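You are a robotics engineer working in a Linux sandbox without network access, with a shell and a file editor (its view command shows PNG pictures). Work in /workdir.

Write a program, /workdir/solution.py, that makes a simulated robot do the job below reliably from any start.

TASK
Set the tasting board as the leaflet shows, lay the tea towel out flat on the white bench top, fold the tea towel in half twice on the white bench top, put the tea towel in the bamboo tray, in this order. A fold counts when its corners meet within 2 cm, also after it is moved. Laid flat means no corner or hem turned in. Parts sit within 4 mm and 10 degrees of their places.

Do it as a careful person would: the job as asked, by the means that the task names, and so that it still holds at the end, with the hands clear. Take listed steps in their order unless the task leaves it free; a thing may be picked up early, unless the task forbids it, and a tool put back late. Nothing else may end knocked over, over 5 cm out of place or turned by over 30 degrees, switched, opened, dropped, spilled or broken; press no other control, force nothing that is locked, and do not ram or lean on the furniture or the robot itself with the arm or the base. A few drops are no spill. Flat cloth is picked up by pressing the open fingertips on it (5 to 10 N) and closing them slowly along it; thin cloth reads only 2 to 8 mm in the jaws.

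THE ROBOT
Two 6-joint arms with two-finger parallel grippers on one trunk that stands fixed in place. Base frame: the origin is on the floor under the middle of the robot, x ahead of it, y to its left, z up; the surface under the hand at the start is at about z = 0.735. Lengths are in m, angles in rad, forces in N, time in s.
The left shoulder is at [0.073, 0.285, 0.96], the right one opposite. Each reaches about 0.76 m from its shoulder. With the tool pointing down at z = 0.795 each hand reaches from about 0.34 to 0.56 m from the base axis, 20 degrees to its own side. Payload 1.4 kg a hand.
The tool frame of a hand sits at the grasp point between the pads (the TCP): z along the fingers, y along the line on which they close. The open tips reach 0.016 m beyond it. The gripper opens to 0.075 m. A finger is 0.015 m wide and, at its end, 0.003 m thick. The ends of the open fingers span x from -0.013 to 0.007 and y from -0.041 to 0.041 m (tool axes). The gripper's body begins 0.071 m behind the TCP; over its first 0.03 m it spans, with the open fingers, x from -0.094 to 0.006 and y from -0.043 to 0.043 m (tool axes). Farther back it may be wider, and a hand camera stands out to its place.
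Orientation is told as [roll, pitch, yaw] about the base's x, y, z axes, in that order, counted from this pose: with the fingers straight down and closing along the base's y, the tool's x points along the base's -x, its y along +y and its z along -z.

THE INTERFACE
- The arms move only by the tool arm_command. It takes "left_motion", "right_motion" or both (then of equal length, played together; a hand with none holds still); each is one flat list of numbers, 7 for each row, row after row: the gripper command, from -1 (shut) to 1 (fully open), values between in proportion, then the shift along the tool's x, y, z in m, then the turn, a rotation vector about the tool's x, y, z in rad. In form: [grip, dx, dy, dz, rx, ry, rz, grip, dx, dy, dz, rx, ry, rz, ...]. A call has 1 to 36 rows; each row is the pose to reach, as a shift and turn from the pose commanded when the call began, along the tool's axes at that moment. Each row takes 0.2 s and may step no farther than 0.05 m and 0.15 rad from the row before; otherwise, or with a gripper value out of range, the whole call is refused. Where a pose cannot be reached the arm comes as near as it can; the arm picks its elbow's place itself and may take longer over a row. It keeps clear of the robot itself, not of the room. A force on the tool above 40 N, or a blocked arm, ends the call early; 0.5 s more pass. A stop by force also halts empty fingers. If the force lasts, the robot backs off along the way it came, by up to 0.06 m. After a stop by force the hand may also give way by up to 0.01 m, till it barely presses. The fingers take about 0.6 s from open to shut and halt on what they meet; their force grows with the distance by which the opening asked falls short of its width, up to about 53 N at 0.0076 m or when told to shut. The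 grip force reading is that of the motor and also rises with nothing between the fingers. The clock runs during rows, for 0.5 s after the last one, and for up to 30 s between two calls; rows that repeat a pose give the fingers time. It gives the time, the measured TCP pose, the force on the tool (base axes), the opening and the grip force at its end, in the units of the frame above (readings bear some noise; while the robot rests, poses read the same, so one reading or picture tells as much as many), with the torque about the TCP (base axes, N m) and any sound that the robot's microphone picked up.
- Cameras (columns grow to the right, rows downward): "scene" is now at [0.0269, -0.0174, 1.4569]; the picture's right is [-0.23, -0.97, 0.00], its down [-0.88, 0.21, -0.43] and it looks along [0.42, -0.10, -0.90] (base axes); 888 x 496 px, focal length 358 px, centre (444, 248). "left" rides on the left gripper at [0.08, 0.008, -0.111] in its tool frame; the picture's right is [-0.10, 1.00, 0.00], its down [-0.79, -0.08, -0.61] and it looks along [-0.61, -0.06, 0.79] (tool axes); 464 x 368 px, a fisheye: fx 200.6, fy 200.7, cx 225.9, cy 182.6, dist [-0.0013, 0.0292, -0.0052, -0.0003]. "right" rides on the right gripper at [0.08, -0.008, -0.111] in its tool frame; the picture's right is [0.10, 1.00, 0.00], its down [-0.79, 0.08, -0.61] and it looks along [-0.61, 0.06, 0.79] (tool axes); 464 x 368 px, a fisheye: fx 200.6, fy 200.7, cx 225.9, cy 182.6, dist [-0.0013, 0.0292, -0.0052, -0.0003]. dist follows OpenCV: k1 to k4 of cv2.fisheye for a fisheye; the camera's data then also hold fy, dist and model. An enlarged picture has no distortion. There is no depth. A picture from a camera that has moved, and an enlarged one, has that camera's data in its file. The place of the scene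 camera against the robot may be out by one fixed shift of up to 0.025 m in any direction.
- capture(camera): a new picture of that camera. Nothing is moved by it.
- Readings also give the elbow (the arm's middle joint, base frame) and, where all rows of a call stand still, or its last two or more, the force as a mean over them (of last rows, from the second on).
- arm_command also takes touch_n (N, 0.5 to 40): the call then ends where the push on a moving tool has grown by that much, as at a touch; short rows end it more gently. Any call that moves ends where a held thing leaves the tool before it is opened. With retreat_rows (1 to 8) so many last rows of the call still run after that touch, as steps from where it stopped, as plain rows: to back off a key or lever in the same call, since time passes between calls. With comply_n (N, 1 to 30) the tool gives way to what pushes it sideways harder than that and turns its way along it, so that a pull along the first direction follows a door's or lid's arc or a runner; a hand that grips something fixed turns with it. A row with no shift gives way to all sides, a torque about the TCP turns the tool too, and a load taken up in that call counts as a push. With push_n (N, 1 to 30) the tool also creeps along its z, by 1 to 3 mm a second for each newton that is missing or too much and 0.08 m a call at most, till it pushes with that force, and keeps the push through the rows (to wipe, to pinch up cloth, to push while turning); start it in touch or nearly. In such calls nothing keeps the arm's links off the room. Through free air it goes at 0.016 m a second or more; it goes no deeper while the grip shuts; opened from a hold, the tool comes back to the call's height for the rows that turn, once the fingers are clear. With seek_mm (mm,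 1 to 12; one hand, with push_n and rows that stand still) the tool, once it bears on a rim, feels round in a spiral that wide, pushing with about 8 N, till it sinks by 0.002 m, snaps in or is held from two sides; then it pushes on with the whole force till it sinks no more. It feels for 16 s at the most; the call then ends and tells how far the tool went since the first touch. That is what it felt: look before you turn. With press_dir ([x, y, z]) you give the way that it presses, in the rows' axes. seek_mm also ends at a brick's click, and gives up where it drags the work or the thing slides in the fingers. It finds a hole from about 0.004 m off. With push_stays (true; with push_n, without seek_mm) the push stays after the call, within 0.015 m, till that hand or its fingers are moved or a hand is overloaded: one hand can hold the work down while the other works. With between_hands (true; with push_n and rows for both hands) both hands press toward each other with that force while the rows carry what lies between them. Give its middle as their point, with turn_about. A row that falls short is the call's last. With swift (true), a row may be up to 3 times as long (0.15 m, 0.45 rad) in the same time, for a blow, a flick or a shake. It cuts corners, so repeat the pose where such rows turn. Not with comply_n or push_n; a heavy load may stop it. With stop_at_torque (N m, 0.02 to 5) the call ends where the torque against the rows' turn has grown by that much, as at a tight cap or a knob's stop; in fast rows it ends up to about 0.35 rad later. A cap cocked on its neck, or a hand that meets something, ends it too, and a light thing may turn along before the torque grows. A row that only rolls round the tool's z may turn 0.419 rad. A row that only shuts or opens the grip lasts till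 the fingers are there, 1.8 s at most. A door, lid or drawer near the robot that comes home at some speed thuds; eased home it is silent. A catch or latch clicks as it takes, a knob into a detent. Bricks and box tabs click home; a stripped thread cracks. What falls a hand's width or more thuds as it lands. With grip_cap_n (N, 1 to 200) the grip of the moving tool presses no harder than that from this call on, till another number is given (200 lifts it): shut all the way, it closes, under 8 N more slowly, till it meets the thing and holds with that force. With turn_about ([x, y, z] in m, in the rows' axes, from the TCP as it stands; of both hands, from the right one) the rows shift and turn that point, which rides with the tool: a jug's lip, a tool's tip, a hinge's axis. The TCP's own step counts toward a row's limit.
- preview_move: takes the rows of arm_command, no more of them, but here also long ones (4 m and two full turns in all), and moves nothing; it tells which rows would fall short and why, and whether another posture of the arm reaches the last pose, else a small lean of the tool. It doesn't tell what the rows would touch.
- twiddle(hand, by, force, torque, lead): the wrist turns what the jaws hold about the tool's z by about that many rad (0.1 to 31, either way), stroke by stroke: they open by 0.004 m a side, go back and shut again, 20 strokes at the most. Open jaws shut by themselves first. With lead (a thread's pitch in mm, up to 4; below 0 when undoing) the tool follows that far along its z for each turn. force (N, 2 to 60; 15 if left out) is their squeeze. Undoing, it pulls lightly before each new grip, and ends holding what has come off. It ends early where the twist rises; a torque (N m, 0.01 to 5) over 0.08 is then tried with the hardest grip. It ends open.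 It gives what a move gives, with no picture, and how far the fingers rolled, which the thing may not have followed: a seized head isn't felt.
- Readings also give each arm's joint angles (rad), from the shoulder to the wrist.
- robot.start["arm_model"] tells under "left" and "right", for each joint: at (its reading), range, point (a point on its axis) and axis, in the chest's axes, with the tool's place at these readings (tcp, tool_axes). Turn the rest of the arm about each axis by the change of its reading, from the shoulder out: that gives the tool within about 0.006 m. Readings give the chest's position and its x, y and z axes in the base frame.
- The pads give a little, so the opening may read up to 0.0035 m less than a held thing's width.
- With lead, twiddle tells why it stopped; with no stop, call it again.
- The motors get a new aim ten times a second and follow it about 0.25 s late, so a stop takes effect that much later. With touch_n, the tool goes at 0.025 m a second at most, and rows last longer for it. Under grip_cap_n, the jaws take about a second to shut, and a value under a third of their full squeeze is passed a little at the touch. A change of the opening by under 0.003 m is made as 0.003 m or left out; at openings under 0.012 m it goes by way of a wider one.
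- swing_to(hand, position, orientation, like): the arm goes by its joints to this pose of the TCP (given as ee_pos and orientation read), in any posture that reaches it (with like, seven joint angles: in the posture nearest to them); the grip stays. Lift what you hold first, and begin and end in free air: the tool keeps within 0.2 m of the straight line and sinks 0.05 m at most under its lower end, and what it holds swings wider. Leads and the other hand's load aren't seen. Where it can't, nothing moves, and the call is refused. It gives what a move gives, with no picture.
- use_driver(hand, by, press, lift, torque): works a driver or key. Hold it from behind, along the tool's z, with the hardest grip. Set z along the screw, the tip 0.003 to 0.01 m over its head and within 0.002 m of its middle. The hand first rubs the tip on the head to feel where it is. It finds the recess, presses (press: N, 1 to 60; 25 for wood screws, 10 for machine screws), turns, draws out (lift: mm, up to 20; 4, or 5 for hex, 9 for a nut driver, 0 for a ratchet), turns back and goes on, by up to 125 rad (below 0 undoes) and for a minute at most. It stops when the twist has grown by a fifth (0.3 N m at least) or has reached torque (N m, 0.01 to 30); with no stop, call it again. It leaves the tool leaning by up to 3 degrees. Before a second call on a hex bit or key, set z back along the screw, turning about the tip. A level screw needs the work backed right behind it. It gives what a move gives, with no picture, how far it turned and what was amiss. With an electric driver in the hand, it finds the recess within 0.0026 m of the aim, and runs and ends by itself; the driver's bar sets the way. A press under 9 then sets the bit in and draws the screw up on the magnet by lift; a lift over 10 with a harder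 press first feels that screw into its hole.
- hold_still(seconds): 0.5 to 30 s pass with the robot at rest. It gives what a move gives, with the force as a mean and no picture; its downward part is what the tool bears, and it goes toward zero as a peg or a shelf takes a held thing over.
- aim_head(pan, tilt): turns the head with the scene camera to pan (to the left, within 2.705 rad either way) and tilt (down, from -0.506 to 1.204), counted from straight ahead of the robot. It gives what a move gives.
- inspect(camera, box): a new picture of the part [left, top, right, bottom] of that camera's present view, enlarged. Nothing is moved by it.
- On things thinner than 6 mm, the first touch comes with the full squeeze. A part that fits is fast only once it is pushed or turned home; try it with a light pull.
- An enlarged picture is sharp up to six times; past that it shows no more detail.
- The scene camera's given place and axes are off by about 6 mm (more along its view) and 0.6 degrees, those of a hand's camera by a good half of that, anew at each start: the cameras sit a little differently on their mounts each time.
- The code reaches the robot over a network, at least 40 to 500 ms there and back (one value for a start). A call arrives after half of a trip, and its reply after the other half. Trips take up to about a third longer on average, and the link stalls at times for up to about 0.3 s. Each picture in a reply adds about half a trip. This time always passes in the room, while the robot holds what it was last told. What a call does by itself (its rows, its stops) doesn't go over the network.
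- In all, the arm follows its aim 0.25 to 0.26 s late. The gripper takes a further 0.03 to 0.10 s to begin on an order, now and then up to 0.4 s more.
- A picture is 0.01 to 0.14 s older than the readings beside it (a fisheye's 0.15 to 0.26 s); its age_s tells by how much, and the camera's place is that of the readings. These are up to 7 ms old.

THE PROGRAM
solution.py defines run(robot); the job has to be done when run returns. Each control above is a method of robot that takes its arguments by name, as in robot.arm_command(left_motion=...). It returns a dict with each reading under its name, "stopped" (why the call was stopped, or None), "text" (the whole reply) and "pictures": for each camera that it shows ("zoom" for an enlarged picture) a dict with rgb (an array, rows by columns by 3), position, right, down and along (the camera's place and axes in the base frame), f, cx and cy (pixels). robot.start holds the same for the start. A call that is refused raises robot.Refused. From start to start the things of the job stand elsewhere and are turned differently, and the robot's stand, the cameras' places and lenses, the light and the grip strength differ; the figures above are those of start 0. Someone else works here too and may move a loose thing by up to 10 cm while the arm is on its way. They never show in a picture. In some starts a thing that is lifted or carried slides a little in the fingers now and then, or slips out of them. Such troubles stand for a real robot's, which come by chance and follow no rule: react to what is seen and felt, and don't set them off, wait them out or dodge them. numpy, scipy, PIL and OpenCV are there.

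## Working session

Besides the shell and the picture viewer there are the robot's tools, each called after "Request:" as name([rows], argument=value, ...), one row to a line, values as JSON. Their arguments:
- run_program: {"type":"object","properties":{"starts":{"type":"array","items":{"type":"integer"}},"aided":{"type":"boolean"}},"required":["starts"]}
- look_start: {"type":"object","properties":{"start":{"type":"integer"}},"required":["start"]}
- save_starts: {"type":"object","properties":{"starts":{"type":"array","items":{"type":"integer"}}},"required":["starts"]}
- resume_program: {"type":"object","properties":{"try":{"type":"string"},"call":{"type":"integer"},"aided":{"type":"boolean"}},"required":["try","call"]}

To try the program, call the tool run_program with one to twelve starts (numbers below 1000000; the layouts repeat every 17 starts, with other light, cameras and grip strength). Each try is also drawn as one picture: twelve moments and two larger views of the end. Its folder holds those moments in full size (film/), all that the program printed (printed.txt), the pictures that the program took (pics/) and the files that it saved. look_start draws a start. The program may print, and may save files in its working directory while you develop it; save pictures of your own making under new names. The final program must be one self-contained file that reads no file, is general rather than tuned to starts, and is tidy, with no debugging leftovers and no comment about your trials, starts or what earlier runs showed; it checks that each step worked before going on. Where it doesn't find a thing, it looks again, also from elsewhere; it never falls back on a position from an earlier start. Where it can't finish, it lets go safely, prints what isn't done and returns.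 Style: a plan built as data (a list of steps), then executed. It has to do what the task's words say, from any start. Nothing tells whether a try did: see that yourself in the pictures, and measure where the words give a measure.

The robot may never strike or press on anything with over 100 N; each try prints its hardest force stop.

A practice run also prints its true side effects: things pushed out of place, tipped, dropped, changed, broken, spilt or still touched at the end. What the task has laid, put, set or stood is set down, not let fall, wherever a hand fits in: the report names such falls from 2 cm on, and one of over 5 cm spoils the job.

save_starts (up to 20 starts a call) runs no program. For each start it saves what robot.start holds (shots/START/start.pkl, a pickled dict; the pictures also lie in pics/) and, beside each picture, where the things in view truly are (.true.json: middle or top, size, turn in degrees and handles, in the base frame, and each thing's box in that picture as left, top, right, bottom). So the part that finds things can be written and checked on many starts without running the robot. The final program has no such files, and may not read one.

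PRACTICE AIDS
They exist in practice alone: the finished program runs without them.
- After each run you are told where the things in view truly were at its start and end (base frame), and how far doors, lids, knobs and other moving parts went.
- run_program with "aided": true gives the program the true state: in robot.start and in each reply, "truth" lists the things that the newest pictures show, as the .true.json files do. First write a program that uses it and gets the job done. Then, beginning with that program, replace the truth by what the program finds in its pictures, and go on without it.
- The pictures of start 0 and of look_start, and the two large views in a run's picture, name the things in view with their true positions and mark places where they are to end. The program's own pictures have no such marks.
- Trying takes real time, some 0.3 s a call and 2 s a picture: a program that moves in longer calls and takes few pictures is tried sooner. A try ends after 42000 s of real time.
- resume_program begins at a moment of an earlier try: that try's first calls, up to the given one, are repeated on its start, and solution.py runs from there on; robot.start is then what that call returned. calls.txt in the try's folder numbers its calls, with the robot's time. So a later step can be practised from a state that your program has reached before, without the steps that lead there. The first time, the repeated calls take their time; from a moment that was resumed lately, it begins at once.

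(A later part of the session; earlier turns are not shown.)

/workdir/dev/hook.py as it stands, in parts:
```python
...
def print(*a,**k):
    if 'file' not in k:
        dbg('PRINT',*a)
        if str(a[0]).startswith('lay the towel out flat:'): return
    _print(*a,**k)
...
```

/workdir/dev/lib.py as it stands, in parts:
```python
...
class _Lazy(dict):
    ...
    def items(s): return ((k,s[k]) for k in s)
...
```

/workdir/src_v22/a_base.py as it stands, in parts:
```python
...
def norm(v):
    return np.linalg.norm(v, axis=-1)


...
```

Request:
run_program(starts=[315,316,317,318,319,320,321,322,323,324,325,326])

```text
start 315: the program ran to its end; ended at 4329 s after 2958 calls; force stops 0; side effects: none; picture: runs/092_start315/film.png
truly, at the start (base frame, m): tasting board middle [0.511, -0.416, 0.743], turned -90.0 degrees; clay teapot middle [0.342, -0.342, 0.759], turned 160.0 degrees; teapot lid middle [0.354, -0.444, 0.748], turned -91.0 degrees; tasting cup middle [0.337, -0.575, 0.752], turned -89.0 degrees; tasting cup middle [0.309, -0.197, 0.752], turned 34.0 degrees; tasting cup middle [0.272, -0.455, 0.752], turned -127.0 degrees; tea towel middle [0.492, -0.01, 0.75], its own corners [[0.468, 0.111, 0.736], [0.445, 0.009, 0.736], [0.549, -0.079, 0.736], [0.535, 0.061, 0.736]], 31% lying open; white bench top top [0.57, -0.06, 0.735], turned -90.0 degrees; bamboo tray top [0.41, 0.275, 0.739], turned -90.0 degrees; bamboo tray middle [0.41, 0.275, 0.746], turned -90.0 degrees
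truly, at the end (base frame, m): tasting board middle [0.511, -0.416, 0.743], turned -90.0 degrees; clay teapot middle [0.547, -0.418, 0.769], turned -90.0 degrees; teapot lid middle [0.548, -0.418, 0.799], turned -171.0 degrees; tasting cup middle [0.47, -0.483, 0.762], turned -89.0 degrees; tasting cup middle [0.47, -0.349, 0.762], turned 34.0 degrees; tasting cup middle [0.472, -0.415, 0.762], turned 133.0 degrees; tea towel middle [0.417, 0.267, 0.744], its own corners [[0.355, 0.194, 0.743], [0.352, 0.197, 0.742], [0.356, 0.195, 0.746], [0.362, 0.19, 0.744]], 26% lying open; white bench top top [0.57, -0.06, 0.735], turned -90.0 degrees; bamboo tray top [0.411, 0.277, 0.739], turned -90.0 degrees
check the towel in the tray: the corners of the towel in the tray don't meet
lay the towel out flat: the fingers didn't get a good hold of the towel
lay the towel out flat: the fingers don't hold the towel
Done.

start 316: the program ran to its end; ended at 4648 s after 2939 calls; force stops 0; side effects: none; picture: runs/092_start316/film.png
truly, at the start (base frame, m): tasting board middle [0.477, -0.236, 0.743], turned -99.0 degrees; clay teapot middle [0.327, -0.193, 0.759], turned -92.0 degrees; teapot lid middle [0.239, -0.316, 0.748], turned 21.0 degrees; tasting cup middle [0.242, -0.056, 0.752], turned 104.0 degrees; tasting cup middle [0.327, -0.492, 0.752], turned -169.0 degrees; tasting cup middle [0.228, -0.466, 0.752], turned 19.0 degrees; tea towel middle [0.439, 0.057, 0.751], its own corners [[0.431, 0.173, 0.736], [0.421, 0.066, 0.736], [0.491, -0.022, 0.736], [0.488, 0.104, 0.736]], 30% lying open; white bench top top [0.52, 0.04, 0.735], turned -90.0 degrees; bamboo tray top [0.36, 0.375, 0.739], turned -90.0 degrees; bamboo tray middle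 [0.36, 0.375, 0.746], turned -90.0 degrees; dosing cup middle [0.37, -0.8, 0.754], turned -90.0 degrees; dosing cup middle [0.44, -0.81, 0.754], turned -90.0 degrees
truly, at the end (base frame, m): tasting board middle [0.477, -0.237, 0.743], turned -99.0 degrees; clay teapot middle [0.512, -0.245, 0.769], turned -100.0 degrees; teapot lid middle [0.514, -0.244, 0.799], turned -89.0 degrees; tasting cup middle [0.45, -0.164, 0.762], turned 74.0 degrees; tasting cup middle [0.437, -0.23, 0.762], turned -30.0 degrees; tasting cup middle [0.425, -0.296, 0.762], turned 19.0 degrees; tea towel middle [0.38, 0.382, 0.744], its own corners [[0.312, 0.322, 0.74], [0.307, 0.322, 0.746], [0.307, 0.315, 0.745], [0.315, 0.314, 0.74]], 26% lying open; white bench top top [0.52, 0.04, 0.735], turned -90.0 degrees; bamboo tray top [0.36, 0.375, 0.739], turned -90.0 degrees; bamboo tray middle [0.36, 0.375, 0.746], turned -90.0 degrees; dosing cup middle [0.37, -0.8, 0.754], turned -90.0 degrees
check the towel in the tray: the towel had to be moved off the tray's rim
check the towel in the tray: the corners of the towel in the tray don't meet
check that the corners meet: the corners of the folded towel don't meet
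lay the towel out flat: the right hand's way is out of reach
check the towel in the tray: the corners of the towel in the tray don't meet
fold the towel in half again: the fingers didn't get a good hold of the towel
fold the towel in half again: the fingers didn't get a good hold of the towel
Done.

start 317: the program ran to its end; ended at 1511 s after 1010 calls; force stops 0; side effects: none; picture: runs/092_start317/film.png
truly, at the start (base frame, m): tasting board middle [0.561, -0.282, 0.743], turned 75.0 degrees; clay teapot middle [0.396, -0.295, 0.759], turned -88.0 degrees; teapot lid middle [0.477, -0.469, 0.748], turned -117.0 degrees; tasting cup middle [0.311, -0.306, 0.752], turned 6.0 degrees; tasting cup middle [0.36, -0.142, 0.752], turned 50.0 degrees; tasting cup middle [0.314, -0.404, 0.752], turned 152.0 degrees; tea towel middle [0.496, 0.007, 0.751], its own corners [[0.495, 0.127, 0.736], [0.472, 0.019, 0.736], [0.547, -0.096, 0.736], [0.538, 0.072, 0.736]], 30% lying open; white bench top top [0.62, -0.01, 0.735], turned -90.0 degrees; bamboo tray top [0.46, 0.325, 0.739], turned -90.0 degrees; dosing cup middle [0.47, -0.85, 0.754], turned -90.0 degrees; bamboo tray middle [0.46, 0.325, 0.746], turned -90.0 degrees; dosing cup middle [0.54, -0.86, 0.754], turned -90.0 degrees
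truly, at the end (base frame, m): tasting board middle [0.561, -0.282, 0.743], turned 75.0 degrees; clay teapot middle [0.527, -0.272, 0.769], turned 73.0 degrees; teapot lid middle [0.528, -0.273, 0.799], turned -142.0 degrees; tasting cup middle [0.619, -0.229, 0.762], turned 76.0 degrees; tasting cup middle [0.601, -0.293, 0.762], turned 44.0 degrees; tasting cup middle [0.583, -0.358, 0.762], turned 177.0 degrees; tea towel middle [0.473, 0.323, 0.744], its own corners [[0.406, 0.255, 0.742], [0.405, 0.252, 0.746], [0.407, 0.255, 0.74], [0.415, 0.252, 0.74]], 26% lying open; white bench top top [0.62, -0.01, 0.735], turned -90.0 degrees; bamboo tray top [0.46, 0.325, 0.739], turned -90.0 degrees
put the teapot in its place: the hand's camera doesn't show the teapot clearly
put the cup 3 in its place: the hand's camera doesn't show the board or the tray clearly
put the cup 3 in its place: the hand's camera doesn't show the board or the tray clearly
Done.

start 318: the program ran to its end; ended at 3374 s after 2239 calls; force stops 1, the hardest at 46 N; side effects: none; picture: runs/092_start318/film.png
truly, at the start (base frame, m): tasting board middle [0.466, -0.393, 0.743], turned -95.0 degrees; clay teapot middle [0.318, -0.397, 0.759], turned -105.0 degrees; teapot lid middle [0.228, -0.42, 0.748], turned -41.0 degrees; tasting cup middle [0.294, -0.249, 0.752], turned -87.0 degrees; tasting cup middle [0.256, -0.523, 0.752], turned -70.0 degrees; tasting cup middle [0.333, -0.171, 0.752], turned -93.0 degrees; tea towel middle [0.457, -0.053, 0.75], its own corners [[0.47, 0.049, 0.736], [0.441, -0.038, 0.736], [0.502, -0.148, 0.736], [0.488, 0.008, 0.74]], 28% lying open; white bench top top [0.52, -0.06, 0.735], turned -90.0 degrees; bamboo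 tray top [0.36, 0.275, 0.739], turned -90.0 degrees; bamboo tray middle [0.36, 0.275, 0.746], turned -90.0 degrees
truly, at the end (base frame, m): tasting board middle [0.466, -0.393, 0.743], turned -95.0 degrees; clay teapot middle [0.502, -0.397, 0.769], turned -95.0 degrees; teapot lid middle [0.502, -0.395, 0.799], turned -46.0 degrees; tasting cup middle [0.432, -0.323, 0.762], turned -91.0 degrees; tasting cup middle [0.426, -0.388, 0.762], turned -144.0 degrees; tasting cup middle [0.42, -0.455, 0.762], turned -168.0 degrees; tea towel middle [0.359, 0.281, 0.743], its own corners [[0.425, 0.21, 0.743], [0.427, 0.215, 0.742], [0.427, 0.214, 0.756], [0.422, 0.211, 0.745]], 26% lying open; white bench top top [0.52, -0.06, 0.735], turned -90.0 degrees; bamboo tray top [0.36, 0.275, 0.739], turned -90.0 degrees
lay the towel out flat: the left hand's way is out of reach
lay the towel out flat: the left hand's way is out of reach
lay the towel out flat: the left hand's way is out of reach
lay the towel out flat: the fingers didn't get a good hold of the towel
check that the corners meet: the corners of the folded towel don't meet
lay the towel out flat: the left hand's way is out of reach
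lay the towel out flat: stopped in row 2 (right hand): the force on the tool passed its limit at 46 N (the readings are from after the stop); the commanded pose is now the measured one
Done.

start 319: the program ran to its end; ended at 4589 s after 2743 calls; force stops 2, the hardest at 40 N; side effects: none; picture: runs/092_start319/film.png
truly, at the start (base frame, m): tasting board middle [0.572, -0.409, 0.743], turned -86.0 degrees; clay teapot middle [0.427, -0.34, 0.759], turned -73.0 degrees; teapot lid middle [0.442, -0.463, 0.748], turned -80.0 degrees; tasting cup middle [0.347, -0.443, 0.752], turned 82.0 degrees; tasting cup middle [0.413, -0.109, 0.752], turned 161.0 degrees; tasting cup middle [0.429, -0.556, 0.752], turned -171.0 degrees; tea towel middle [0.486, -0.088, 0.75], its own corners [[0.458, 0.033, 0.736], [0.443, -0.075, 0.736], [0.553, -0.178, 0.736], [0.517, -0.034, 0.736]], 31% lying open; white bench top top [0.62, -0.06, 0.735], turned -90.0 degrees; bamboo tray top [0.46, 0.275, 0.739], turned -90.0 degrees; bamboo tray middle [0.46, 0.275, 0.746], turned -90.0 degrees; dosing cup middle [0.47, -0.9, 0.754], turned -90.0 degrees
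truly, at the end (base frame, m): tasting board middle [0.572, -0.409, 0.743], turned -86.0 degrees; clay teapot middle [0.607, -0.407, 0.769], turned -89.0 degrees; teapot lid middle [0.608, -0.407, 0.799], turned -77.0 degrees; tasting cup middle [0.528, -0.345, 0.762], turned 134.0 degrees; tasting cup middle [0.538, -0.479, 0.762], turned 25.0 degrees; tasting cup middle [0.533, -0.412, 0.762], turned 70.0 degrees; tea towel middle [0.471, 0.28, 0.746], its own corners [[0.541, 0.206, 0.749], [0.533, 0.211, 0.747], [0.531, 0.212, 0.741], [0.535, 0.222, 0.743]], 26% lying open; white bench top top [0.62, -0.06, 0.735], turned -90.0 degrees; bamboo tray top [0.46, 0.275, 0.739], turned -90.0 degrees
put the cup 2 in its place: the hand's camera doesn't show the cup clearly
lay the towel out flat: stopped in row 5 (left hand): the force on the tool passed its limit at 40 N (the readings are from after the stop); the commanded pose is now the measured one
check that the corners meet: the corners of the folded towel don't meet
lay the towel out flat: the fingers didn't get a good hold of the towel
lay the towel out flat: stopped in row 2 (right hand): the force on the tool passed its limit at 40 N (the readings are from after the stop); the commanded pose is now the measured one
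lay the towel out flat: the fingers didn't get a good hold of the towel
Done.

start 320: the program ran to its end; ended at 3934 s after 2433 calls; force stops 3, the hardest at 57 N; side effects: none; picture: runs/092_start320/film.png
truly, at the start (base frame, m): tasting board middle [0.514, -0.411, 0.743], turned -87.0 degrees; clay teapot middle [0.366, -0.133, 0.759], turned 106.0 degrees; teapot lid middle [0.382, -0.469, 0.748], turned -164.0 degrees; tasting cup middle [0.366, -0.242, 0.752], turned -98.0 degrees; tasting cup middle [0.279, -0.293, 0.752], turned 46.0 degrees; tasting cup middle [0.383, -0.358, 0.752], turned 170.0 degrees; tea towel middle [0.512, -0.002, 0.751], its own corners [[0.503, 0.116, 0.736], [0.467, 0.011, 0.736], [0.57, -0.088, 0.736], [0.57, 0.045, 0.736]], 29% lying open; white bench top top [0.57, -0.01, 0.735], turned -90.0 degrees; bamboo tray top [0.41, 0.325, 0.739], turned -90.0 degrees; bamboo tray middle [0.41, 0.325, 0.746], turned -90.0 degrees
truly, at the end (base frame, m): tasting board middle [0.514, -0.411, 0.743], turned -87.0 degrees; clay teapot middle [0.55, -0.411, 0.769], turned -87.0 degrees; teapot lid middle [0.552, -0.409, 0.799], turned -42.0 degrees; tasting cup middle [0.473, -0.412, 0.762], turned 125.0 degrees; tasting cup middle [0.477, -0.479, 0.762], turned 8.0 degrees; tasting cup middle [0.472, -0.346, 0.762], turned -157.0 degrees; tea towel middle [0.427, 0.338, 0.744], its own corners [[0.495, 0.271, 0.747], [0.501, 0.277, 0.745], [0.505, 0.291, 0.74], [0.494, 0.277, 0.755]], 26% lying open; white bench top top [0.57, -0.01, 0.735], turned -90.0 degrees; bamboo tray top [0.41, 0.325, 0.739], turned -90.0 degrees
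lay the towel out flat: stopped in row 2 (left hand): the force on the tool passed its limit at 57 N (the readings are from after the stop); the commanded pose is now the measured one
lay the towel out flat: the left hand's way is out of reach
lay the towel out flat: stopped in row 2 (right hand): the force on the tool passed its limit at 50 N (the readings are from after the stop); the commanded pose is now the measured one
lay the towel out flat: stopped in row 5 (left hand): the force on the tool passed its limit at 40 N (the readings are from after the stop); the commanded pose is now the measured one
check that the corners meet: the corners of the folded towel don't meet
lay the towel out flat: the fingers didn't get a good hold of the towel
Done.

start 321: the program ran to its end; ended at 1953 s after 1379 calls; force stops 0; side effects: none; picture: runs/092_start321/film.png
truly, at the start (base frame, m): tasting board middle [0.502, -0.309, 0.743], turned -81.0 degrees; clay teapot middle [0.351, -0.274, 0.759], turned -94.0 degrees; teapot lid middle [0.484, -0.516, 0.748], turned 110.0 degrees; tasting cup middle [0.357, -0.09, 0.752], turned 56.0 degrees; tasting cup middle [0.262, -0.293, 0.752], turned -41.0 degrees; tasting cup middle [0.343, -0.388, 0.752], turned -80.0 degrees; tea towel middle [0.411, 0.036, 0.751], its own corners [[0.429, 0.148, 0.737], [0.376, 0.063, 0.736], [0.457, -0.059, 0.736], [0.489, 0.076, 0.742]], 25% lying open; white bench top top [0.57, -0.01, 0.735], turned -90.0 degrees; bamboo tray top [0.41, 0.325, 0.739], turned -90.0 degrees; bamboo tray middle [0.41, 0.325, 0.746], turned -90.0 degrees; dosing cup middle [0.42, -0.85, 0.754], turned -90.0 degrees; dosing cup middle [0.49, -0.86, 0.754], turned -90.0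 degrees; dosing cup middle [0.415, -0.92, 0.754], turned -90.0 degrees
truly, at the end (base frame, m): tasting board middle [0.501, -0.308, 0.743], turned -81.0 degrees; clay teapot middle [0.536, -0.303, 0.769], turned -80.0 degrees; teapot lid middle [0.537, -0.301, 0.799], turned 149.0 degrees; tasting cup middle [0.472, -0.38, 0.762], turned -25.0 degrees; tasting cup middle [0.463, -0.315, 0.762], turned 168.0 degrees; tasting cup middle [0.452, -0.249, 0.762], turned -31.0 degrees; tea towel middle [0.415, 0.345, 0.744], its own corners [[0.345, 0.279, 0.754], [0.349, 0.278, 0.74], [0.351, 0.278, 0.742], [0.35, 0.28, 0.744]], 26% lying open; white bench top top [0.57, -0.01, 0.735], turned -90.0 degrees; bamboo tray top [0.411, 0.325, 0.739], turned -90.0 degrees
check the towel in the tray: the corners of the towel in the tray don't meet
lay the towel out flat: the fingers didn't get a good hold of the towel
Done.

start 322: the program ran to its end; ended at 5369 s after 2896 calls; force stops 0; side effects: none; picture: runs/092_start322/film.png
truly, at the start (base frame, m): tasting board middle [0.452, -0.4, 0.743], turned -78.0 degrees; clay teapot middle [0.449, -0.223, 0.759], turned -156.0 degrees; teapot lid middle [0.289, -0.421, 0.748], turned 96.0 degrees; tasting cup middle [0.29, -0.345, 0.752], turned 76.0 degrees; tasting cup middle [0.331, -0.065, 0.752], turned 4.0 degrees; tasting cup middle [0.312, -0.242, 0.752], turned -174.0 degrees; tea towel middle [0.437, 0.017, 0.75], its own corners [[0.392, 0.132, 0.736], [0.387, 0.024, 0.736], [0.512, -0.058, 0.736], [0.51, 0.089, 0.736]], 34% lying open; white bench top top [0.57, -0.01, 0.735], turned -90.0 degrees; bamboo tray top [0.41, 0.325, 0.739], turned -90.0 degrees; bamboo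 tray middle [0.41, 0.325, 0.746], turned -90.0 degrees; leaflet middle [0.743, -0.266, 0.868], turned -103.0 degrees
truly, at the end (base frame, m): tasting board middle [0.452, -0.4, 0.743], turned -78.0 degrees; clay teapot middle [0.487, -0.395, 0.769], turned -78.0 degrees; teapot lid middle [0.487, -0.394, 0.799], turned 118.0 degrees; tasting cup middle [0.399, -0.344, 0.762], turned 57.0 degrees; tasting cup middle [0.426, -0.475, 0.762], turned -64.0 degrees; tasting cup middle [0.412, -0.408, 0.762], turned 58.0 degrees; tea towel middle [0.422, 0.328, 0.743], its own corners [[0.492, 0.26, 0.742], [0.487, 0.26, 0.749], [0.492, 0.265, 0.753], [0.495, 0.267, 0.742]], 27% lying open; white bench top top [0.57, -0.01, 0.735], turned -90.0 degrees; bamboo tray top [0.41, 0.325, 0.739], turned -90.0 degrees
lay the towel out flat: the fingers didn't get a good hold of the towel
check that the corners meet: the corners of the folded towel don't meet
check that the corners meet: the corners of the folded towel don't meet
lay the towel out flat: the fingers didn't get a good hold of the towel
lay the towel out flat: the fingers didn't get a good hold of the towel
lay the towel out flat: the fingers didn't get a good hold of the towel
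lay the towel out flat: the fingers didn't get a good hold of the towel
lay the towel out flat: the fingers didn't get a good hold of the towel
Done.

start 323: the program ran to its end; ended at 8873 s after 4850 calls; force stops 0; side effects: none; picture: runs/092_start323/film.png
truly, at the start (base frame, m): tasting board middle [0.426, -0.411, 0.743], turned -80.0 degrees; clay teapot middle [0.303, -0.228, 0.759], turned -94.0 degrees; teapot lid middle [0.256, -0.652, 0.748], turned 47.0 degrees; tasting cup middle [0.224, -0.519, 0.752], turned -142.0 degrees; tasting cup middle [0.268, -0.352, 0.752], turned -75.0 degrees; tasting cup middle [0.375, -0.608, 0.752], turned 158.0 degrees; tea towel middle [0.457, -0.099, 0.75], its own corners [[0.465, 0.023, 0.736], [0.414, -0.08, 0.736], [0.498, -0.199, 0.736], [0.527, -0.047, 0.736]], 32% lying open; white bench top top [0.52, -0.11, 0.735], turned -90.0 degrees; bamboo tray top [0.36, 0.225, 0.739], turned -90.0 degrees; bamboo tray middle [0.36, 0.225, 0.746], turned -90.0 degrees; dosing cup middle [0.37, -0.95, 0.754], turned -90.0 degrees
truly, at the end (base frame, m): tasting board middle [0.426, -0.411, 0.743], turned -80.0 degrees; clay teapot middle [0.461, -0.405, 0.769], turned -80.0 degrees; teapot lid middle [0.463, -0.404, 0.799], turned 96.0 degrees; tasting cup middle [0.385, -0.417, 0.762], turned 147.0 degrees; tasting cup middle [0.376, -0.352, 0.762], turned -95.0 degrees; tasting cup middle [0.398, -0.483, 0.762], turned 167.0 degrees; tea towel middle [0.35, 0.244, 0.746], its own corners [[0.44, 0.205, 0.749], [0.414, 0.188, 0.756], [0.419, 0.185, 0.74], [0.403, 0.158, 0.747]], 28% lying open; white bench top top [0.52, -0.11, 0.735], turned -90.0 degrees; bamboo tray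 top [0.36, 0.225, 0.739], turned -90.0 degrees
fold the towel in half: the towel doesn't lie flat
fold the towel in half: the towel doesn't lie flat
check that the corners meet: the corners of the folded towel don't meet
lay the towel out flat: the fingers didn't get a good hold of the towel
lay the towel out flat: the fingers don't hold the towel
check that the corners meet: the corners of the folded towel don't meet
fold the towel in half again: the towel had to be moved within reach
check that the corners meet: the corners of the folded towel don't meet
fold the towel in half again: the fingers didn't get a good hold of the towel
check the towel in the tray: the corners of the towel in the tray don't meet
Not done: lay the towel out flat; pull the towel square; fold the towel in half; press the crease flat; iron the corners; turn the towel lengthwise; fold the towel in half again; square the top layer; iron the top corner; check that the corners meet; turn the towel to the tray; put the towel in the tray; square the top layer in the tray; check the towel in the tray; check the board; put the teapot in its place; put the lid in its place; put the cup 1 in its place; put the cup 2 in its place; put the cup 3 in its place; take the hands clear

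start 324: the program ran to its end; ended at 1220 s after 905 calls; force stops 0; side effects: none; picture: runs/092_start324/film.png
truly, at the start (base frame, m): tasting board middle [0.475, -0.365, 0.743], turned -85.0 degrees; clay teapot middle [0.29, -0.153, 0.759], turned 73.0 degrees; teapot lid middle [0.228, -0.459, 0.748], turned -110.0 degrees; tasting cup middle [0.267, -0.269, 0.752], turned -103.0 degrees; tasting cup middle [0.339, -0.586, 0.752], turned 37.0 degrees; tasting cup middle [0.316, -0.412, 0.752], turned 160.0 degrees; tea towel middle [0.433, -0.137, 0.75], its own corners [[0.47, -0.029, 0.736], [0.407, -0.106, 0.736], [0.47, -0.221, 0.736], [0.481, -0.086, 0.736]], 33% lying open; white bench top top [0.52, -0.11, 0.735], turned -90.0 degrees; bamboo tray top [0.36, 0.225, 0.739], turned -90.0 degrees; bamboo tray middle [0.36, 0.225, 0.746], turned -90.0 degrees; leaflet middle [0.714, -0.387, 0.868], turned -91.0 degrees
truly, at the end (base frame, m): tasting board middle [0.475, -0.364, 0.743], turned -85.0 degrees; clay teapot middle [0.511, -0.363, 0.769], turned -84.0 degrees; teapot lid middle [0.512, -0.361, 0.799], turned -45.0 degrees; tasting cup middle [0.436, -0.369, 0.762], turned 93.0 degrees; tasting cup middle [0.442, -0.434, 0.762], turned 52.0 degrees; tasting cup middle [0.429, -0.302, 0.762], turned -165.0 degrees; tea towel middle [0.363, 0.227, 0.744], its own corners [[0.439, 0.171, 0.744], [0.437, 0.169, 0.744], [0.433, 0.161, 0.74], [0.439, 0.173, 0.74]], 26% lying open; white bench top top [0.52, -0.11, 0.735], turned -90.0 degrees; bamboo tray top [0.36, 0.225, 0.739], turned -90.0 degrees
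Done.

start 325: the program ran to its end; ended at 2906 s after 2009 calls; force stops 1, the hardest at 42 N; side effects: none; picture: runs/092_start325/film.png
truly, at the start (base frame, m): tasting board middle [0.577, -0.36, 0.743], turned -93.0 degrees; clay teapot middle [0.409, -0.286, 0.759], turned -109.0 degrees; teapot lid middle [0.44, -0.147, 0.748], turned -139.0 degrees; tasting cup middle [0.323, -0.537, 0.752], turned 159.0 degrees; tasting cup middle [0.362, -0.068, 0.752], turned 98.0 degrees; tasting cup middle [0.331, -0.423, 0.752], turned 111.0 degrees; tea towel middle [0.494, 0.007, 0.749], its own corners [[0.49, 0.129, 0.736], [0.442, 0.027, 0.736], [0.551, -0.079, 0.736], [0.539, 0.075, 0.736]], 31% lying open; white bench top top [0.62, -0.01, 0.735], turned -90.0 degrees; bamboo tray top [0.46, 0.325, 0.739], turned -90.0 degrees; bamboo tray middle [0.46, 0.325, 0.746], turned -90.0 degrees
truly, at the end (base frame, m): tasting board middle [0.577, -0.361, 0.743], turned -94.0 degrees; clay teapot middle [0.614, -0.364, 0.769], turned -96.0 degrees; teapot lid middle [0.615, -0.363, 0.799], turned -162.0 degrees; tasting cup middle [0.536, -0.358, 0.762], turned 85.0 degrees; tasting cup middle [0.533, -0.426, 0.762], turned -46.0 degrees; tasting cup middle [0.542, -0.291, 0.762], turned -133.0 degrees; tea towel middle [0.469, 0.339, 0.744], its own corners [[0.403, 0.277, 0.74], [0.395, 0.281, 0.749], [0.396, 0.272, 0.741], [0.405, 0.272, 0.741]], 27% lying open; white bench top top [0.62, -0.01, 0.735], turned -90.0 degrees; bamboo tray top [0.46, 0.325, 0.739], turned -90.0 degrees
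fold the towel in half again: the fingers didn't get a good hold of the towel
square the top layer: the corners of the folded towel don't meet
check that the corners meet: the corners of the folded towel don't meet
lay the towel out flat: stopped in row 2 (right hand): the force on the tool passed its limit at 42 N (the readings are from after the stop); the commanded pose is now the measured one
Done.

start 326: the program ran to its end; ended at 7612 s after 5151 calls; force stops 3, the hardest at 48 N; side effects: none; picture: runs/092_start326/film.png
truly, at the start (base frame, m): tasting board middle [0.556, -0.256, 0.743], turned -97.0 degrees; clay teapot middle [0.399, -0.103, 0.759], turned -90.0 degrees; teapot lid middle [0.383, -0.39, 0.748], turned -79.0 degrees; tasting cup middle [0.397, -0.281, 0.752], turned -70.0 degrees; tasting cup middle [0.313, -0.231, 0.752], turned -104.0 degrees; tasting cup middle [0.338, -0.504, 0.752], turned 117.0 degrees; tea towel middle [0.555, 0.071, 0.749], its own corners [[0.573, 0.199, 0.736], [0.509, 0.095, 0.736], [0.577, -0.025, 0.736], [0.617, 0.094, 0.736]], 35% lying open; white bench top top [0.62, 0.04, 0.735], turned -90.0 degrees; bamboo tray top [0.46, 0.375, 0.739], turned -90.0 degrees; bamboo tray middle [0.46, 0.375, 0.746], turned -90.0 degrees
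truly, at the end (base frame, m): tasting board middle [0.556, -0.256, 0.743], turned -97.0 degrees; clay teapot middle [0.591, -0.262, 0.769], turned -97.0 degrees; teapot lid middle [0.592, -0.26, 0.799], turned -56.0 degrees; tasting cup middle [0.524, -0.185, 0.762], turned -57.0 degrees; tasting cup middle [0.517, -0.253, 0.762], turned -10.0 degrees; tasting cup middle [0.507, -0.318, 0.762], turned 115.0 degrees; tea towel middle [0.349, 0.056, 0.744], its own corners [[0.251, -0.06, 0.733], [0.313, 0.06, 0.736], [0.319, 0.17, 0.775], [0.48, 0.076, 0.736]], 38% lying open; white bench top top [0.62, 0.04, 0.735], turned -90.0 degrees; bamboo tray top [0.46, 0.375, 0.739], turned -90.0 degrees
lay the towel out flat: stopped in row 2 (left hand): the force on the tool passed its limit at 48 N (the readings are from after the stop); the commanded pose is now the measured one
lay the towel out flat: stopped in row 2 (left hand): the force on the tool passed its limit at 46 N (the readings are from after the stop); the commanded pose is now the measured one
check that the corners meet: the corners of the folded towel don't meet
lay the towel out flat: the fingers don't hold the towel
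lay the towel out flat: the fingers didn't get a good hold of the towel
check the towel in the tray: the corners of the towel in the tray don't meet
lay the towel out flat: the fingers didn't get a good hold of the towel
lay the towel out flat: the fingers don't hold the towel
lay the towel out flat: stopped in row 2 (right hand): the force on the tool passed its limit at 45 N (the readings are from after the stop); the commanded pose is now the measured one
lay the towel out flat: the fingers don't hold the towel
lay the towel out flat: the fingers didn't get a good hold of the towel
lay the towel out flat: the fingers didn't get a good hold of the towel
fold the towel in half again: the fingers didn't get a good hold of the towel
fold the towel in half again: the fingers didn't get a good hold of the towel
iron the top corner: the corners of the folded towel don't meet
lay the towel out flat: the towel doesn't come out flat
Not done: lay the towel out flat; pull the towel square; fold the towel in half; press the crease flat; iron the corners; turn the towel lengthwise; fold the towel in half again; square the top layer; iron the top corner; check that the corners meet; turn the towel to the tray; put the towel in the tray; square the top layer in the tray; check the towel in the tray; check the board; put the teapot in its place; put the lid in its place; put the cup 1 in its place; put the cup 2 in its place; put the cup 3 in its place; take the hands clear
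```

```bash
cd /workdir && cat > dev/judge092.py <<'E'
import numpy as np, itertools
D={
315:((0.511,-0.416,-90),(0.547,-0.418,-90),[(0.47,-0.483),(0.47,-0.349),(0.472,-0.415)],[[0.355,0.194,0.743],[0.352,0.197,0.742],[0.356,0.195,0.746],[0.362,0.19,0.744]]),
316:((0.477,-0.237,-99),(0.512,-0.245,-100),[(0.45,-0.164),(0.437,-0.23),(0.425,-0.296)],[[0.312,0.322,0.74],[0.307,0.322,0.746],[0.307,0.315,0.745],[0.315,0.314,0.74]]),
317:((0.561,-0.282,75),(0.527,-0.272,73),[(0.619,-0.229),(0.601,-0.293),(0.583,-0.358)],[[0.406,0.255,0.742],[0.405,0.252,0.746],[0.407,0.255,0.74],[0.415,0.252,0.74]]),
318:((0.466,-0.393,-95),(0.502,-0.397,-95),[(0.432,-0.323),(0.426,-0.388),(0.42,-0.455)],[[0.425,0.21,0.743],[0.427,0.215,0.742],[0.427,0.214,0.756],[0.422,0.211,0.745]]),
319:((0.572,-0.409,-86),(0.607,-0.407,-89),[(0.528,-0.345),(0.538,-0.479),(0.533,-0.412)],[[0.541,0.206,0.749],[0.533,0.211,0.747],[0.531,0.212,0.741],[0.535,0.222,0.743]]),
320:((0.514,-0.411,-87),(0.55,-0.411,-87),[(0.473,-0.412),(0.477,-0.479),(0.472,-0.346)],[[0.495,0.271,0.747],[0.501,0.277,0.745],[0.505,0.291,0.74],[0.494,0.277,0.755]]),
321:((0.501,-0.308,-81),(0.536,-0.303,-80),[(0.472,-0.38),(0.463,-0.315),(0.452,-0.249)],[[0.345,0.279,0.754],[0.349,0.278,0.74],[0.351,0.278,0.742],[0.35,0.28,0.744]]),
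322:((0.452,-0.4,-78),(0.487,-0.395,-78),[(0.399,-0.344),(0.426,-0.475),(0.412,-0.408)],[[0.492,0.26,0.742],[0.487,0.26,0.749],[0.492,0.265,0.753],[0.495,0.267,0.742]]),
323:((0.426,-0.411,-80),(0.461,-0.405,-80),[(0.385,-0.417),(0.376,-0.352),(0.398,-0.483)],[[0.44,0.205,0.749],[0.414,0.188,0.756],[0.419,0.185,0.74],[0.403,0.158,0.747]]),
324:((0.475,-0.364,-85),(0.511,-0.363,-84),[(0.436,-0.369),(0.442,-0.434),(0.429,-0.302)],[[0.439,0.171,0.744],[0.437,0.169,0.744],[0.433,0.161,0.74],[0.439,0.173,0.74]]),
325:((0.577,-0.361,-94),(0.614,-0.364,-96),[(0.536,-0.358),(0.533,-0.426),(0.542,-0.291)],[[0.403,0.277,0.74],[0.395,0.281,0.749],[0.396,0.272,0.741],[0.405,0.272,0.741]]),
326:((0.556,-0.256,-97),(0.591,-0.262,-97),[(0.524,-0.185),(0.517,-0.253),(0.507,-0.318)],[[0.251,-0.06,0.733],[0.313,0.06,0.736],[0.319,0.17,0.775],[0.48,0.076,0.736]]),
}
seats=np.array([(-.0673,-.0405),(0,-.0405),(.0673,-.0405)])
for s,(b,p,cups,c) in D.items():
    a=np.radians(b[2]);R=np.array([[np.cos(a),np.sin(a)],[-np.sin(a),np.cos(a)]])
    loc=lambda q:R@(np.array(q[:2])-b[:2])
    ce=[np.linalg.norm(seats-loc(q),axis=1).min()*1e3 for q in cups]
    c=np.array(c)
    d3=max(np.linalg.norm(x-y) for x,y in itertools.combinations(c,2))*1e3
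    d2=max(np.linalg.norm((x-y)[:2]) for x,y in itertools.combinations(c,2))*1e3
    print(s,'pot',np.round(loc(p)*1e3,1),p[2]-b[2],'cups',np.round(ce,1),'spread 3d %.1f 2d %.1f'%(d3,d2))
E
python3 dev/judge092.py; for s in 318 319 320 325 326; do echo == $s; grep -n -i "stopped\|passed its limit" runs/092_start$s/calls.txt | head -5 | cut -c1-260; done; ls runs/092_start320 | head; head -5 runs/092_start320/calls.txt | cut -c1-250
```

```text
315 pot [ 2. 36.] 0 cups [0.6 0.6 1.8] spread 3d 12.4 2d 12.2
316 pot [ 2.4 35.8] -1 cups [2.5 0.7 1.9] spread 3d 12.8 2d 11.3
317 pot [ 0.9 35.4] -2 cups [2.1 1.  0.6] spread 3d 11.7 2d 10.0
318 pot [ 0.8 36.2] 0 cups [0.7 1.5 1.5] spread 3d 14.0 2d 6.4
319 pot [ 0.4 35.1] -3 cups [1.1 1.7 1.4] spread 3d 18.1 2d 17.1
320 pot [ 1.9 36. ] 0 cups [1.2 1.3 2. ] spread 3d 23.4 2d 22.4
321 pot [ 0.5 35.4] 1 cups [0.9 2.1 1.9] spread 3d 14.6 2d 6.1
322 pot [ 2.4 35.3] 0 cups [1.5 0.8 0.6] spread 3d 12.7 2d 10.6
323 pot [ 0.2 35.5] 0 cups [1.5 1.6 1.3] spread 3d 59.8 2d 59.8
324 pot [ 2.1 36. ] 1 cups [2.  1.6 1.5] spread 3d 13.4 2d 13.4
325 pot [ 0.4 37.1] -2 cups [0.6 1.3 0.7] spread 3d 15.7 2d 13.5
326 pot [ 1.7 35.5] 0 cups [0.7 2.3 0.6] spread 3d 266.4 2d 266.3
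== 318
== 319
== 320
== 325
== 326
calls.txt
film
film.png
pics
printed.txt
solution.py
1 1.2 s aim_head
2 6.2 s arm_command
3 6.4 s capture
4 6.9 s inspect
5 7.9 s inspect
```

View /workdir/runs/092_start320/film.png

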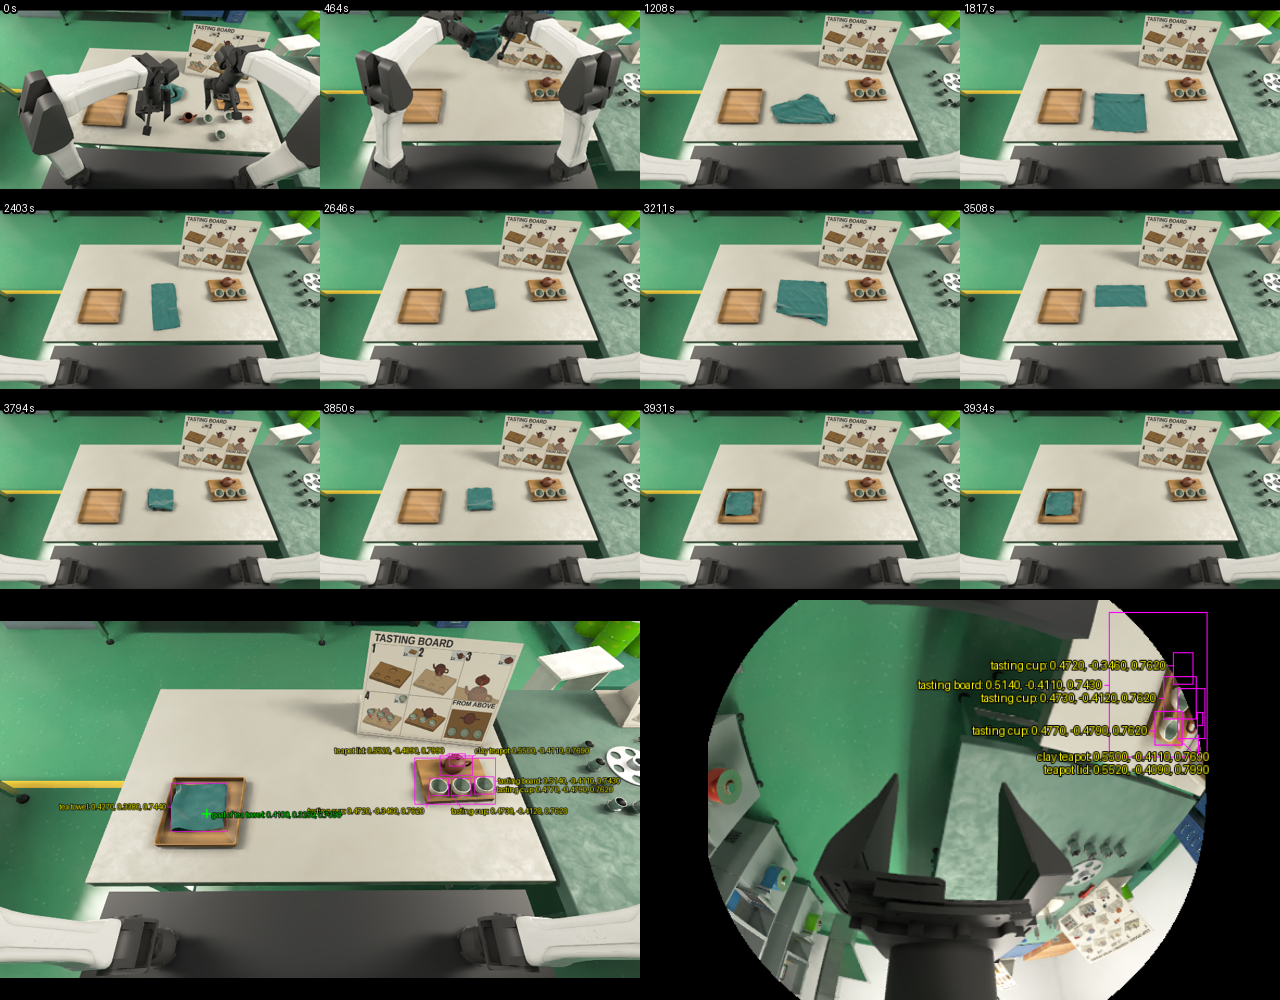

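```bash
cd /workdir && sed -n 1105,1175p solution.py; grep -n "^def run" solution.py; tail -130 solution.py
```

```text
                there = abs(wrap(spout_turn(view, fit.pose, np.arange(-3.1, 3.2, 0.1)).yaw - place.yaw)) < 0.12 * leeway
        if there:
            filled.append(seat)
    return filled


# ---------------------------------------------------------------- what is where

BRISK = {"pace": 0.044, "turn": 0.135}
OPEN_HAND = hand_balls(0.05)
HEAD_PANS, HEAD_TILT = (0.0, -0.35, 0.35), 1.05
PATIENCE = 13300.0  # seconds of real time after which the towel is not laid out anew


def parked(hand):
    return Pose(np.array([0.06, 0.56 * SIDES[hand], 0.97]), tool_axes(1.5 * SIDES[hand]))


def part_blocks(part):
    pose, kind = upright(part.pose.p, part.pose.yaw), part.kind
    base = pose.p[2]
    if kind is LID:
        return [Block(pose, np.zeros(2), kind.radius, base + 0.013), Block(pose, np.zeros(2), 0.007, base + kind.height)]
    blocks = [Block(pose, np.zeros(2), kind.radius, base + kind.height)]
    if kind is POT:
        blocks.append(Block(pose, np.array([0.048, 0.0]), 0.005, base + 0.045))
    return blocks


class Job:
    """The robot and what is known of the bench."""

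    def __init__(self, robot):
        self.rig = Rig(robot)
        self.scene = self.board_view = None  # the last pictures of the whole bench and of the board
        self.bench = self.board = self.leaflet = self.tray = None
        self.placed = {}  # by seat name: the part's pose in the board's axes
        self.loose, self.cloth_blocks = [], []
        self.held = {}  # by hand: the part in it, posed in the tool's axes
        self.tuned = set()  # the hands whose cameras have been set against their fingers
        self.offsets = {}  # by hand: its offset as set by the board or the tray, and at each good pinch since then
        self.twists = {}  # by hand: its twist as set by the board or the tray, and by each sight of the flat towel since
        self.failed = []  # ways of taking hold that came to nothing
        self.misses = dict.fromkeys(SIDES, 0)  # by hand: how many pinches in a row it has missed
        self.outer = {}  # by hand that holds the towel's edge: the side of the outer finger along the tool's y
        self.place = None  # where the towel is laid out; x points away from the robot
        self.folds = []  # for each fold, the way from the loose edges to its crease
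        self.creases = []  # the ways to edges that are likely creases, each with the towel's area up to which that holds
        self.lays = 0  # how often the towel has been lifted to open it
        self.setbacks = 0  # how many of these lays in a row came to nothing
        self.mended = {}  # by the number of a flaw in the towel: how large it was at each try to mend it
        self.curled_end = 1.0  # 1 if the flat towel's far right corner stood higher than the far left one, else -1
        self.turned_over = False  # whether it lies as it was turned over, with its far hem turned in
        self.pans = itertools.cycle(HEAD_PANS)
        self.chance = np.random.default_rng(0)
        self.began = time.time()

    def has_time(self):
        return time.time() - self.began < PATIENCE

    def turn_head(self):
        """Aims the scene camera at the bench, another way each time, if it rides on the head."""
        with contextlib.suppress(Trouble, AttributeError):
            self.rig.call("aim_head", pan=next(self.pans), tilt=HEAD_TILT)

    def blocks(self, without=None, tray_open=False):
        blocks = [*ROBOT_BLOCKS, Block(self.board, BOARD_HALF, 0.0, BOARD_Z)]
        if self.leaflet:
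            blocks.append(self.leaflet)
        if self.tray and tray_open:
            wall = upright([TRAY_HALF[0] - 0.004, 0, 0])
3088:def run(robot):
def put_in_tray(job):
    """Takes the folded towel by its last crease and draws it low over the rim into the tray.

    Where a finger doesn't get under the crease, the other one pins the towel while it gathers the crease up."""
    cloth, quad, crease, out = look_at_folded(job)
    way, out, edge = at(into_tray(job), 0), at(out, 0), middles_of(quad)[crease]
    if job.misses["left"] < len(EASED):
        nip, depth = Nip(edge - 0.028 * out[:2], out[:2], 0.03), 0.005
    else:
        nip, depth = Nip(edge - 0.004 * out[:2], out[:2], 0.036, slide=0.018, dip=0.1), 0.016
    pinches = plan_pinches(job, {"left": [nip]}) if way @ out > 0.8 else None
    if not pinches:
        turn_to_tray(job)
        raise Trouble("the towel had to be moved within reach")
    if nip.slide:
        pinch(job, cloth, pinches, 7.0, 0.003, 4)
    else:
        scoop(job, cloth, pinches, out)
    now, turn, tilt = tips_of(job.rig.pose("left")), wrap(bearing(way) - bearing(out)), TILT * np.cross(UP, way)
    aside = (now[:2] - cloth.box().mean(0)) @ across(out)
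    goal = at(job.tray.p[:2] + (TOWEL_SIDE / 4 - depth) * way[:2] + aside * across(way), TRAY_FLOOR_Z + 0.007)
    rim = at(goal - 0.185 * way, BENCH_Z + 0.048)
    move_held(job, pinches, [Stage(now + (rim - now) * [0.4, 0.4, 0.7], turn / 2, rot(-UP * turn / 2) @ tilt),
                             Stage(rim, turn, tilt), Stage(rim + 0.11 * way, turn, tilt),
                             Stage(goal - 0.02 * way + 0.018 * UP, turn, 0.8 * tilt), Stage(goal, turn, 0.6 * tilt)], 0.012)
    slip_out(job, pinches, [0.012 * way + 0.012 * UP, 0.025 * way + 0.04 * UP], 0.03)


def check_tray(job):
    """Checks that the towel lies within the rim, and that no layer stands out from the others at the loose corner."""
    cloth, quad, _, out = look_at_folded(job)
    if beyond_edge(job.tray, TRAY_HALF, lifted(cloth.line, BENCH_Z)).max() > -0.005:
        slide_towel(job, cloth, 8, wrap(4 * (job.tray.yaw - bearing(out))) / 4, job.tray.p[:2])
        raise Trouble("the towel had to be moved off the tray's rim")
    if corners_apart(job, cloth, quad) > TIPS_MEET:
        raise Undone("the corners of the towel in the tray don't meet")


# ---------------------------------------------------------------- the plan

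def get_ready(job):
    job.turn_head()
    job.survey()


def finish(job):
    job.park()


def let_go_safely(job):
    """Sets down what the hands hold and lifts them clear."""
    rig = job.rig
    shut = [hand for hand in SIDES if hand not in job.held and rig.opening[hand] < 0.001]
    if job.place and shut:
        put_cloth_down(job, shut)
    for hand in SIDES:
        if hand in job.held and rig.width(hand) > job.held[hand].kind.width - 0.008:
            kind, held = job.held[hand]
            now = rig.pose(hand) @ held
            spots = [p for p in free_spots(job, kind) if rig.slack(hand, tool_for(job, hand, Pose(p, now.R))) > 0.3]
            spot = min(spots, key=lambda p: norm(p - now.p), default=at(now.p, BENCH_Z))
            stand_on_bench(job, hand, upright(spot, now.yaw))
        job.held.pop(hand, None)
        if rig.pose(hand).p[2] < 0.885:
            rig.grip([hand], min(max(rig.width(hand) + 0.01, rig.opening[hand]), FULL_OPENING))
            rig.move({hand: job.rising(hand)})


# A step is tried so many times. Where it finds the work before it undone, the plan goes back to the step named by redo.
Step = namedtuple("Step", "name action arguments tries redo", defaults=((), 3, None))
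SPREAD = "lay the towel out flat"
SET_BOARD = [Step(f"put the {seat.name} in its place", place_part, (seat,), 8) for seat in SEATS]
PLAN = [
    Step("look the bench over", get_ready),
    *SET_BOARD,
    Step(SPREAD, spread, tries=40),
    Step("pull the towel square", pull_square, redo=SPREAD),
    Step("fold the towel in half", fold_once, redo=SPREAD),
    Step("press the crease flat", press_crease, redo=SPREAD),
    Step("iron the corners", iron_corners, redo=SPREAD),
    Step("turn the towel lengthwise", turn_lengthwise, redo=SPREAD),
    Step("fold the towel in half again", fold_again, redo=SPREAD),
    Step("square the top layer", square_top, (BENCH_Z, 0.014), redo=SPREAD),
    Step("iron the top corner", iron_corners, redo=SPREAD),
    Step("check that the corners meet", check_corners, redo=SPREAD),
    Step("turn the towel to the tray", turn_to_tray, redo=SPREAD),
    Step("put the towel in the tray", put_in_tray, tries=4, redo=SPREAD),
    Step("square the top layer in the tray", square_top, (TRAY_FLOOR_Z, 0.016), redo=SPREAD),
    Step("check the towel in the tray", check_tray, redo=SPREAD),
    Step("check the board", check_board),
    *SET_BOARD,
    Step("take the hands clear", finish),
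]
FRESH_STARTS = 16
MISHAPS = (Trouble, LookupError, ValueError, cv2.error)  # a picture that shows too little can leave nothing to reckon with


def carry_out(job, step):
    for _ in range(step.tries):
        try:
            step.action(job, *step.arguments)
            return True
        except MISHAPS as trouble:
            print(f"{step.name}: {trouble}")
            for _ in range(3):
                with contextlib.suppress(*MISHAPS):
                    let_go_safely(job)
                    break
            if isinstance(trouble, Undone):
                break
            if isinstance(trouble, Unseen):
                job.turn_head()
    return False


def run(robot):
    job, names = Job(robot), [step.name for step in PLAN]
    number, fresh_starts = 0, FRESH_STARTS
    while number < len(PLAN):
        step = PLAN[number]
        if carry_out(job, step):
            number += 1
        elif step.redo and fresh_starts and job.has_time():
            number, fresh_starts = names.index(step.redo), fresh_starts - 1
        else:
            with contextlib.suppress(*MISHAPS):
                finish(job)
            print("Not done:", "; ".join(dict.fromkeys(names[names.index(step.redo) if step.redo else number:])))
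            return
    print("Done.")
```

```bash
cd /workdir && sed -i 's/^PATIENCE = 13300.0/PATIENCE = 36000.0/' src/f_world.py && (cd dev && python3 build.py final) ; diff final_v22.py solution.py; python3 -m py_compile solution.py && echo compiled; grep -n "open(\|pickle\|truth\|dbg\|imwrite\|\.save(" solution.py | head; wc -l runs/083_start306/calls.txt; tail -1 runs/083_start306/calls.txt; cat runs/083_start306/printed.txt | cut -c1-200 | tail -8; for s in 318 319 320 325 326; do echo == $s; grep -i "stop\|itself\|other arm" runs/092_start$s/printed.txt | cut -c1-200; done
```

```text
3102 lines
1116c1116
< PATIENCE = 13300.0  # seconds of real time after which the towel is not laid out anew
---
> PATIENCE = 36000.0  # seconds of real time after which the towel is not laid out anew
compiled
1186:    def in_open(self, point, margin):
1290:                if taken or not self.in_open(spot, 0.005):
1432:    return [p for p, free in zip(grid, room.distance(grid)) if free > need and job.in_open(p, 0.06)]
4 runs/083_start306/calls.txt
4 6.8 s capture
look the bench over: the scene camera sees the bench too nearly edge-on to work by
look the bench over: the scene camera sees the bench too nearly edge-on to work by
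look the bench over: the scene camera sees the bench too nearly edge-on to work by
Not done: look the bench over; put the teapot in its place; put the lid in its place; put the cup 1 in its place; put the cup 2 in its place; put the cup 3 in its place; lay the towel out flat; pull t
== 318
lay the towel out flat: stopped in row 2 (right hand): the force on the tool passed its limit at 46 N (the readings are from after the stop); the commanded pose is now the measured one
== 319
lay the towel out flat: stopped in row 5 (left hand): the force on the tool passed its limit at 40 N (the readings are from after the stop); the commanded pose is now the measured one
lay the towel out flat: stopped in row 2 (right hand): the force on the tool passed its limit at 40 N (the readings are from after the stop); the commanded pose is now the measured one
== 320
lay the towel out flat: stopped in row 2 (left hand): the force on the tool passed its limit at 57 N (the readings are from after the stop); the commanded pose is now the measured one
lay the towel out flat: stopped in row 2 (right hand): the force on the tool passed its limit at 50 N (the readings are from after the stop); the commanded pose is now the measured one
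lay the towel out flat: stopped in row 5 (left hand): the force on the tool passed its limit at 40 N (the readings are from after the stop); the commanded pose is now the measured one
== 325
lay the towel out flat: stopped in row 2 (right hand): the force on the tool passed its limit at 42 N (the readings are from after the stop); the commanded pose is now the measured one
== 326
lay the towel out flat: stopped in row 2 (left hand): the force on the tool passed its limit at 48 N (the readings are from after the stop); the commanded pose is now the measured one
lay the towel out flat: stopped in row 2 (left hand): the force on the tool passed its limit at 46 N (the readings are from after the stop); the commanded pose is now the measured one
lay the towel out flat: stopped in row 2 (right hand): the force on the tool passed its limit at 45 N (the readings are from after the stop); the commanded pose is now the measured one
```

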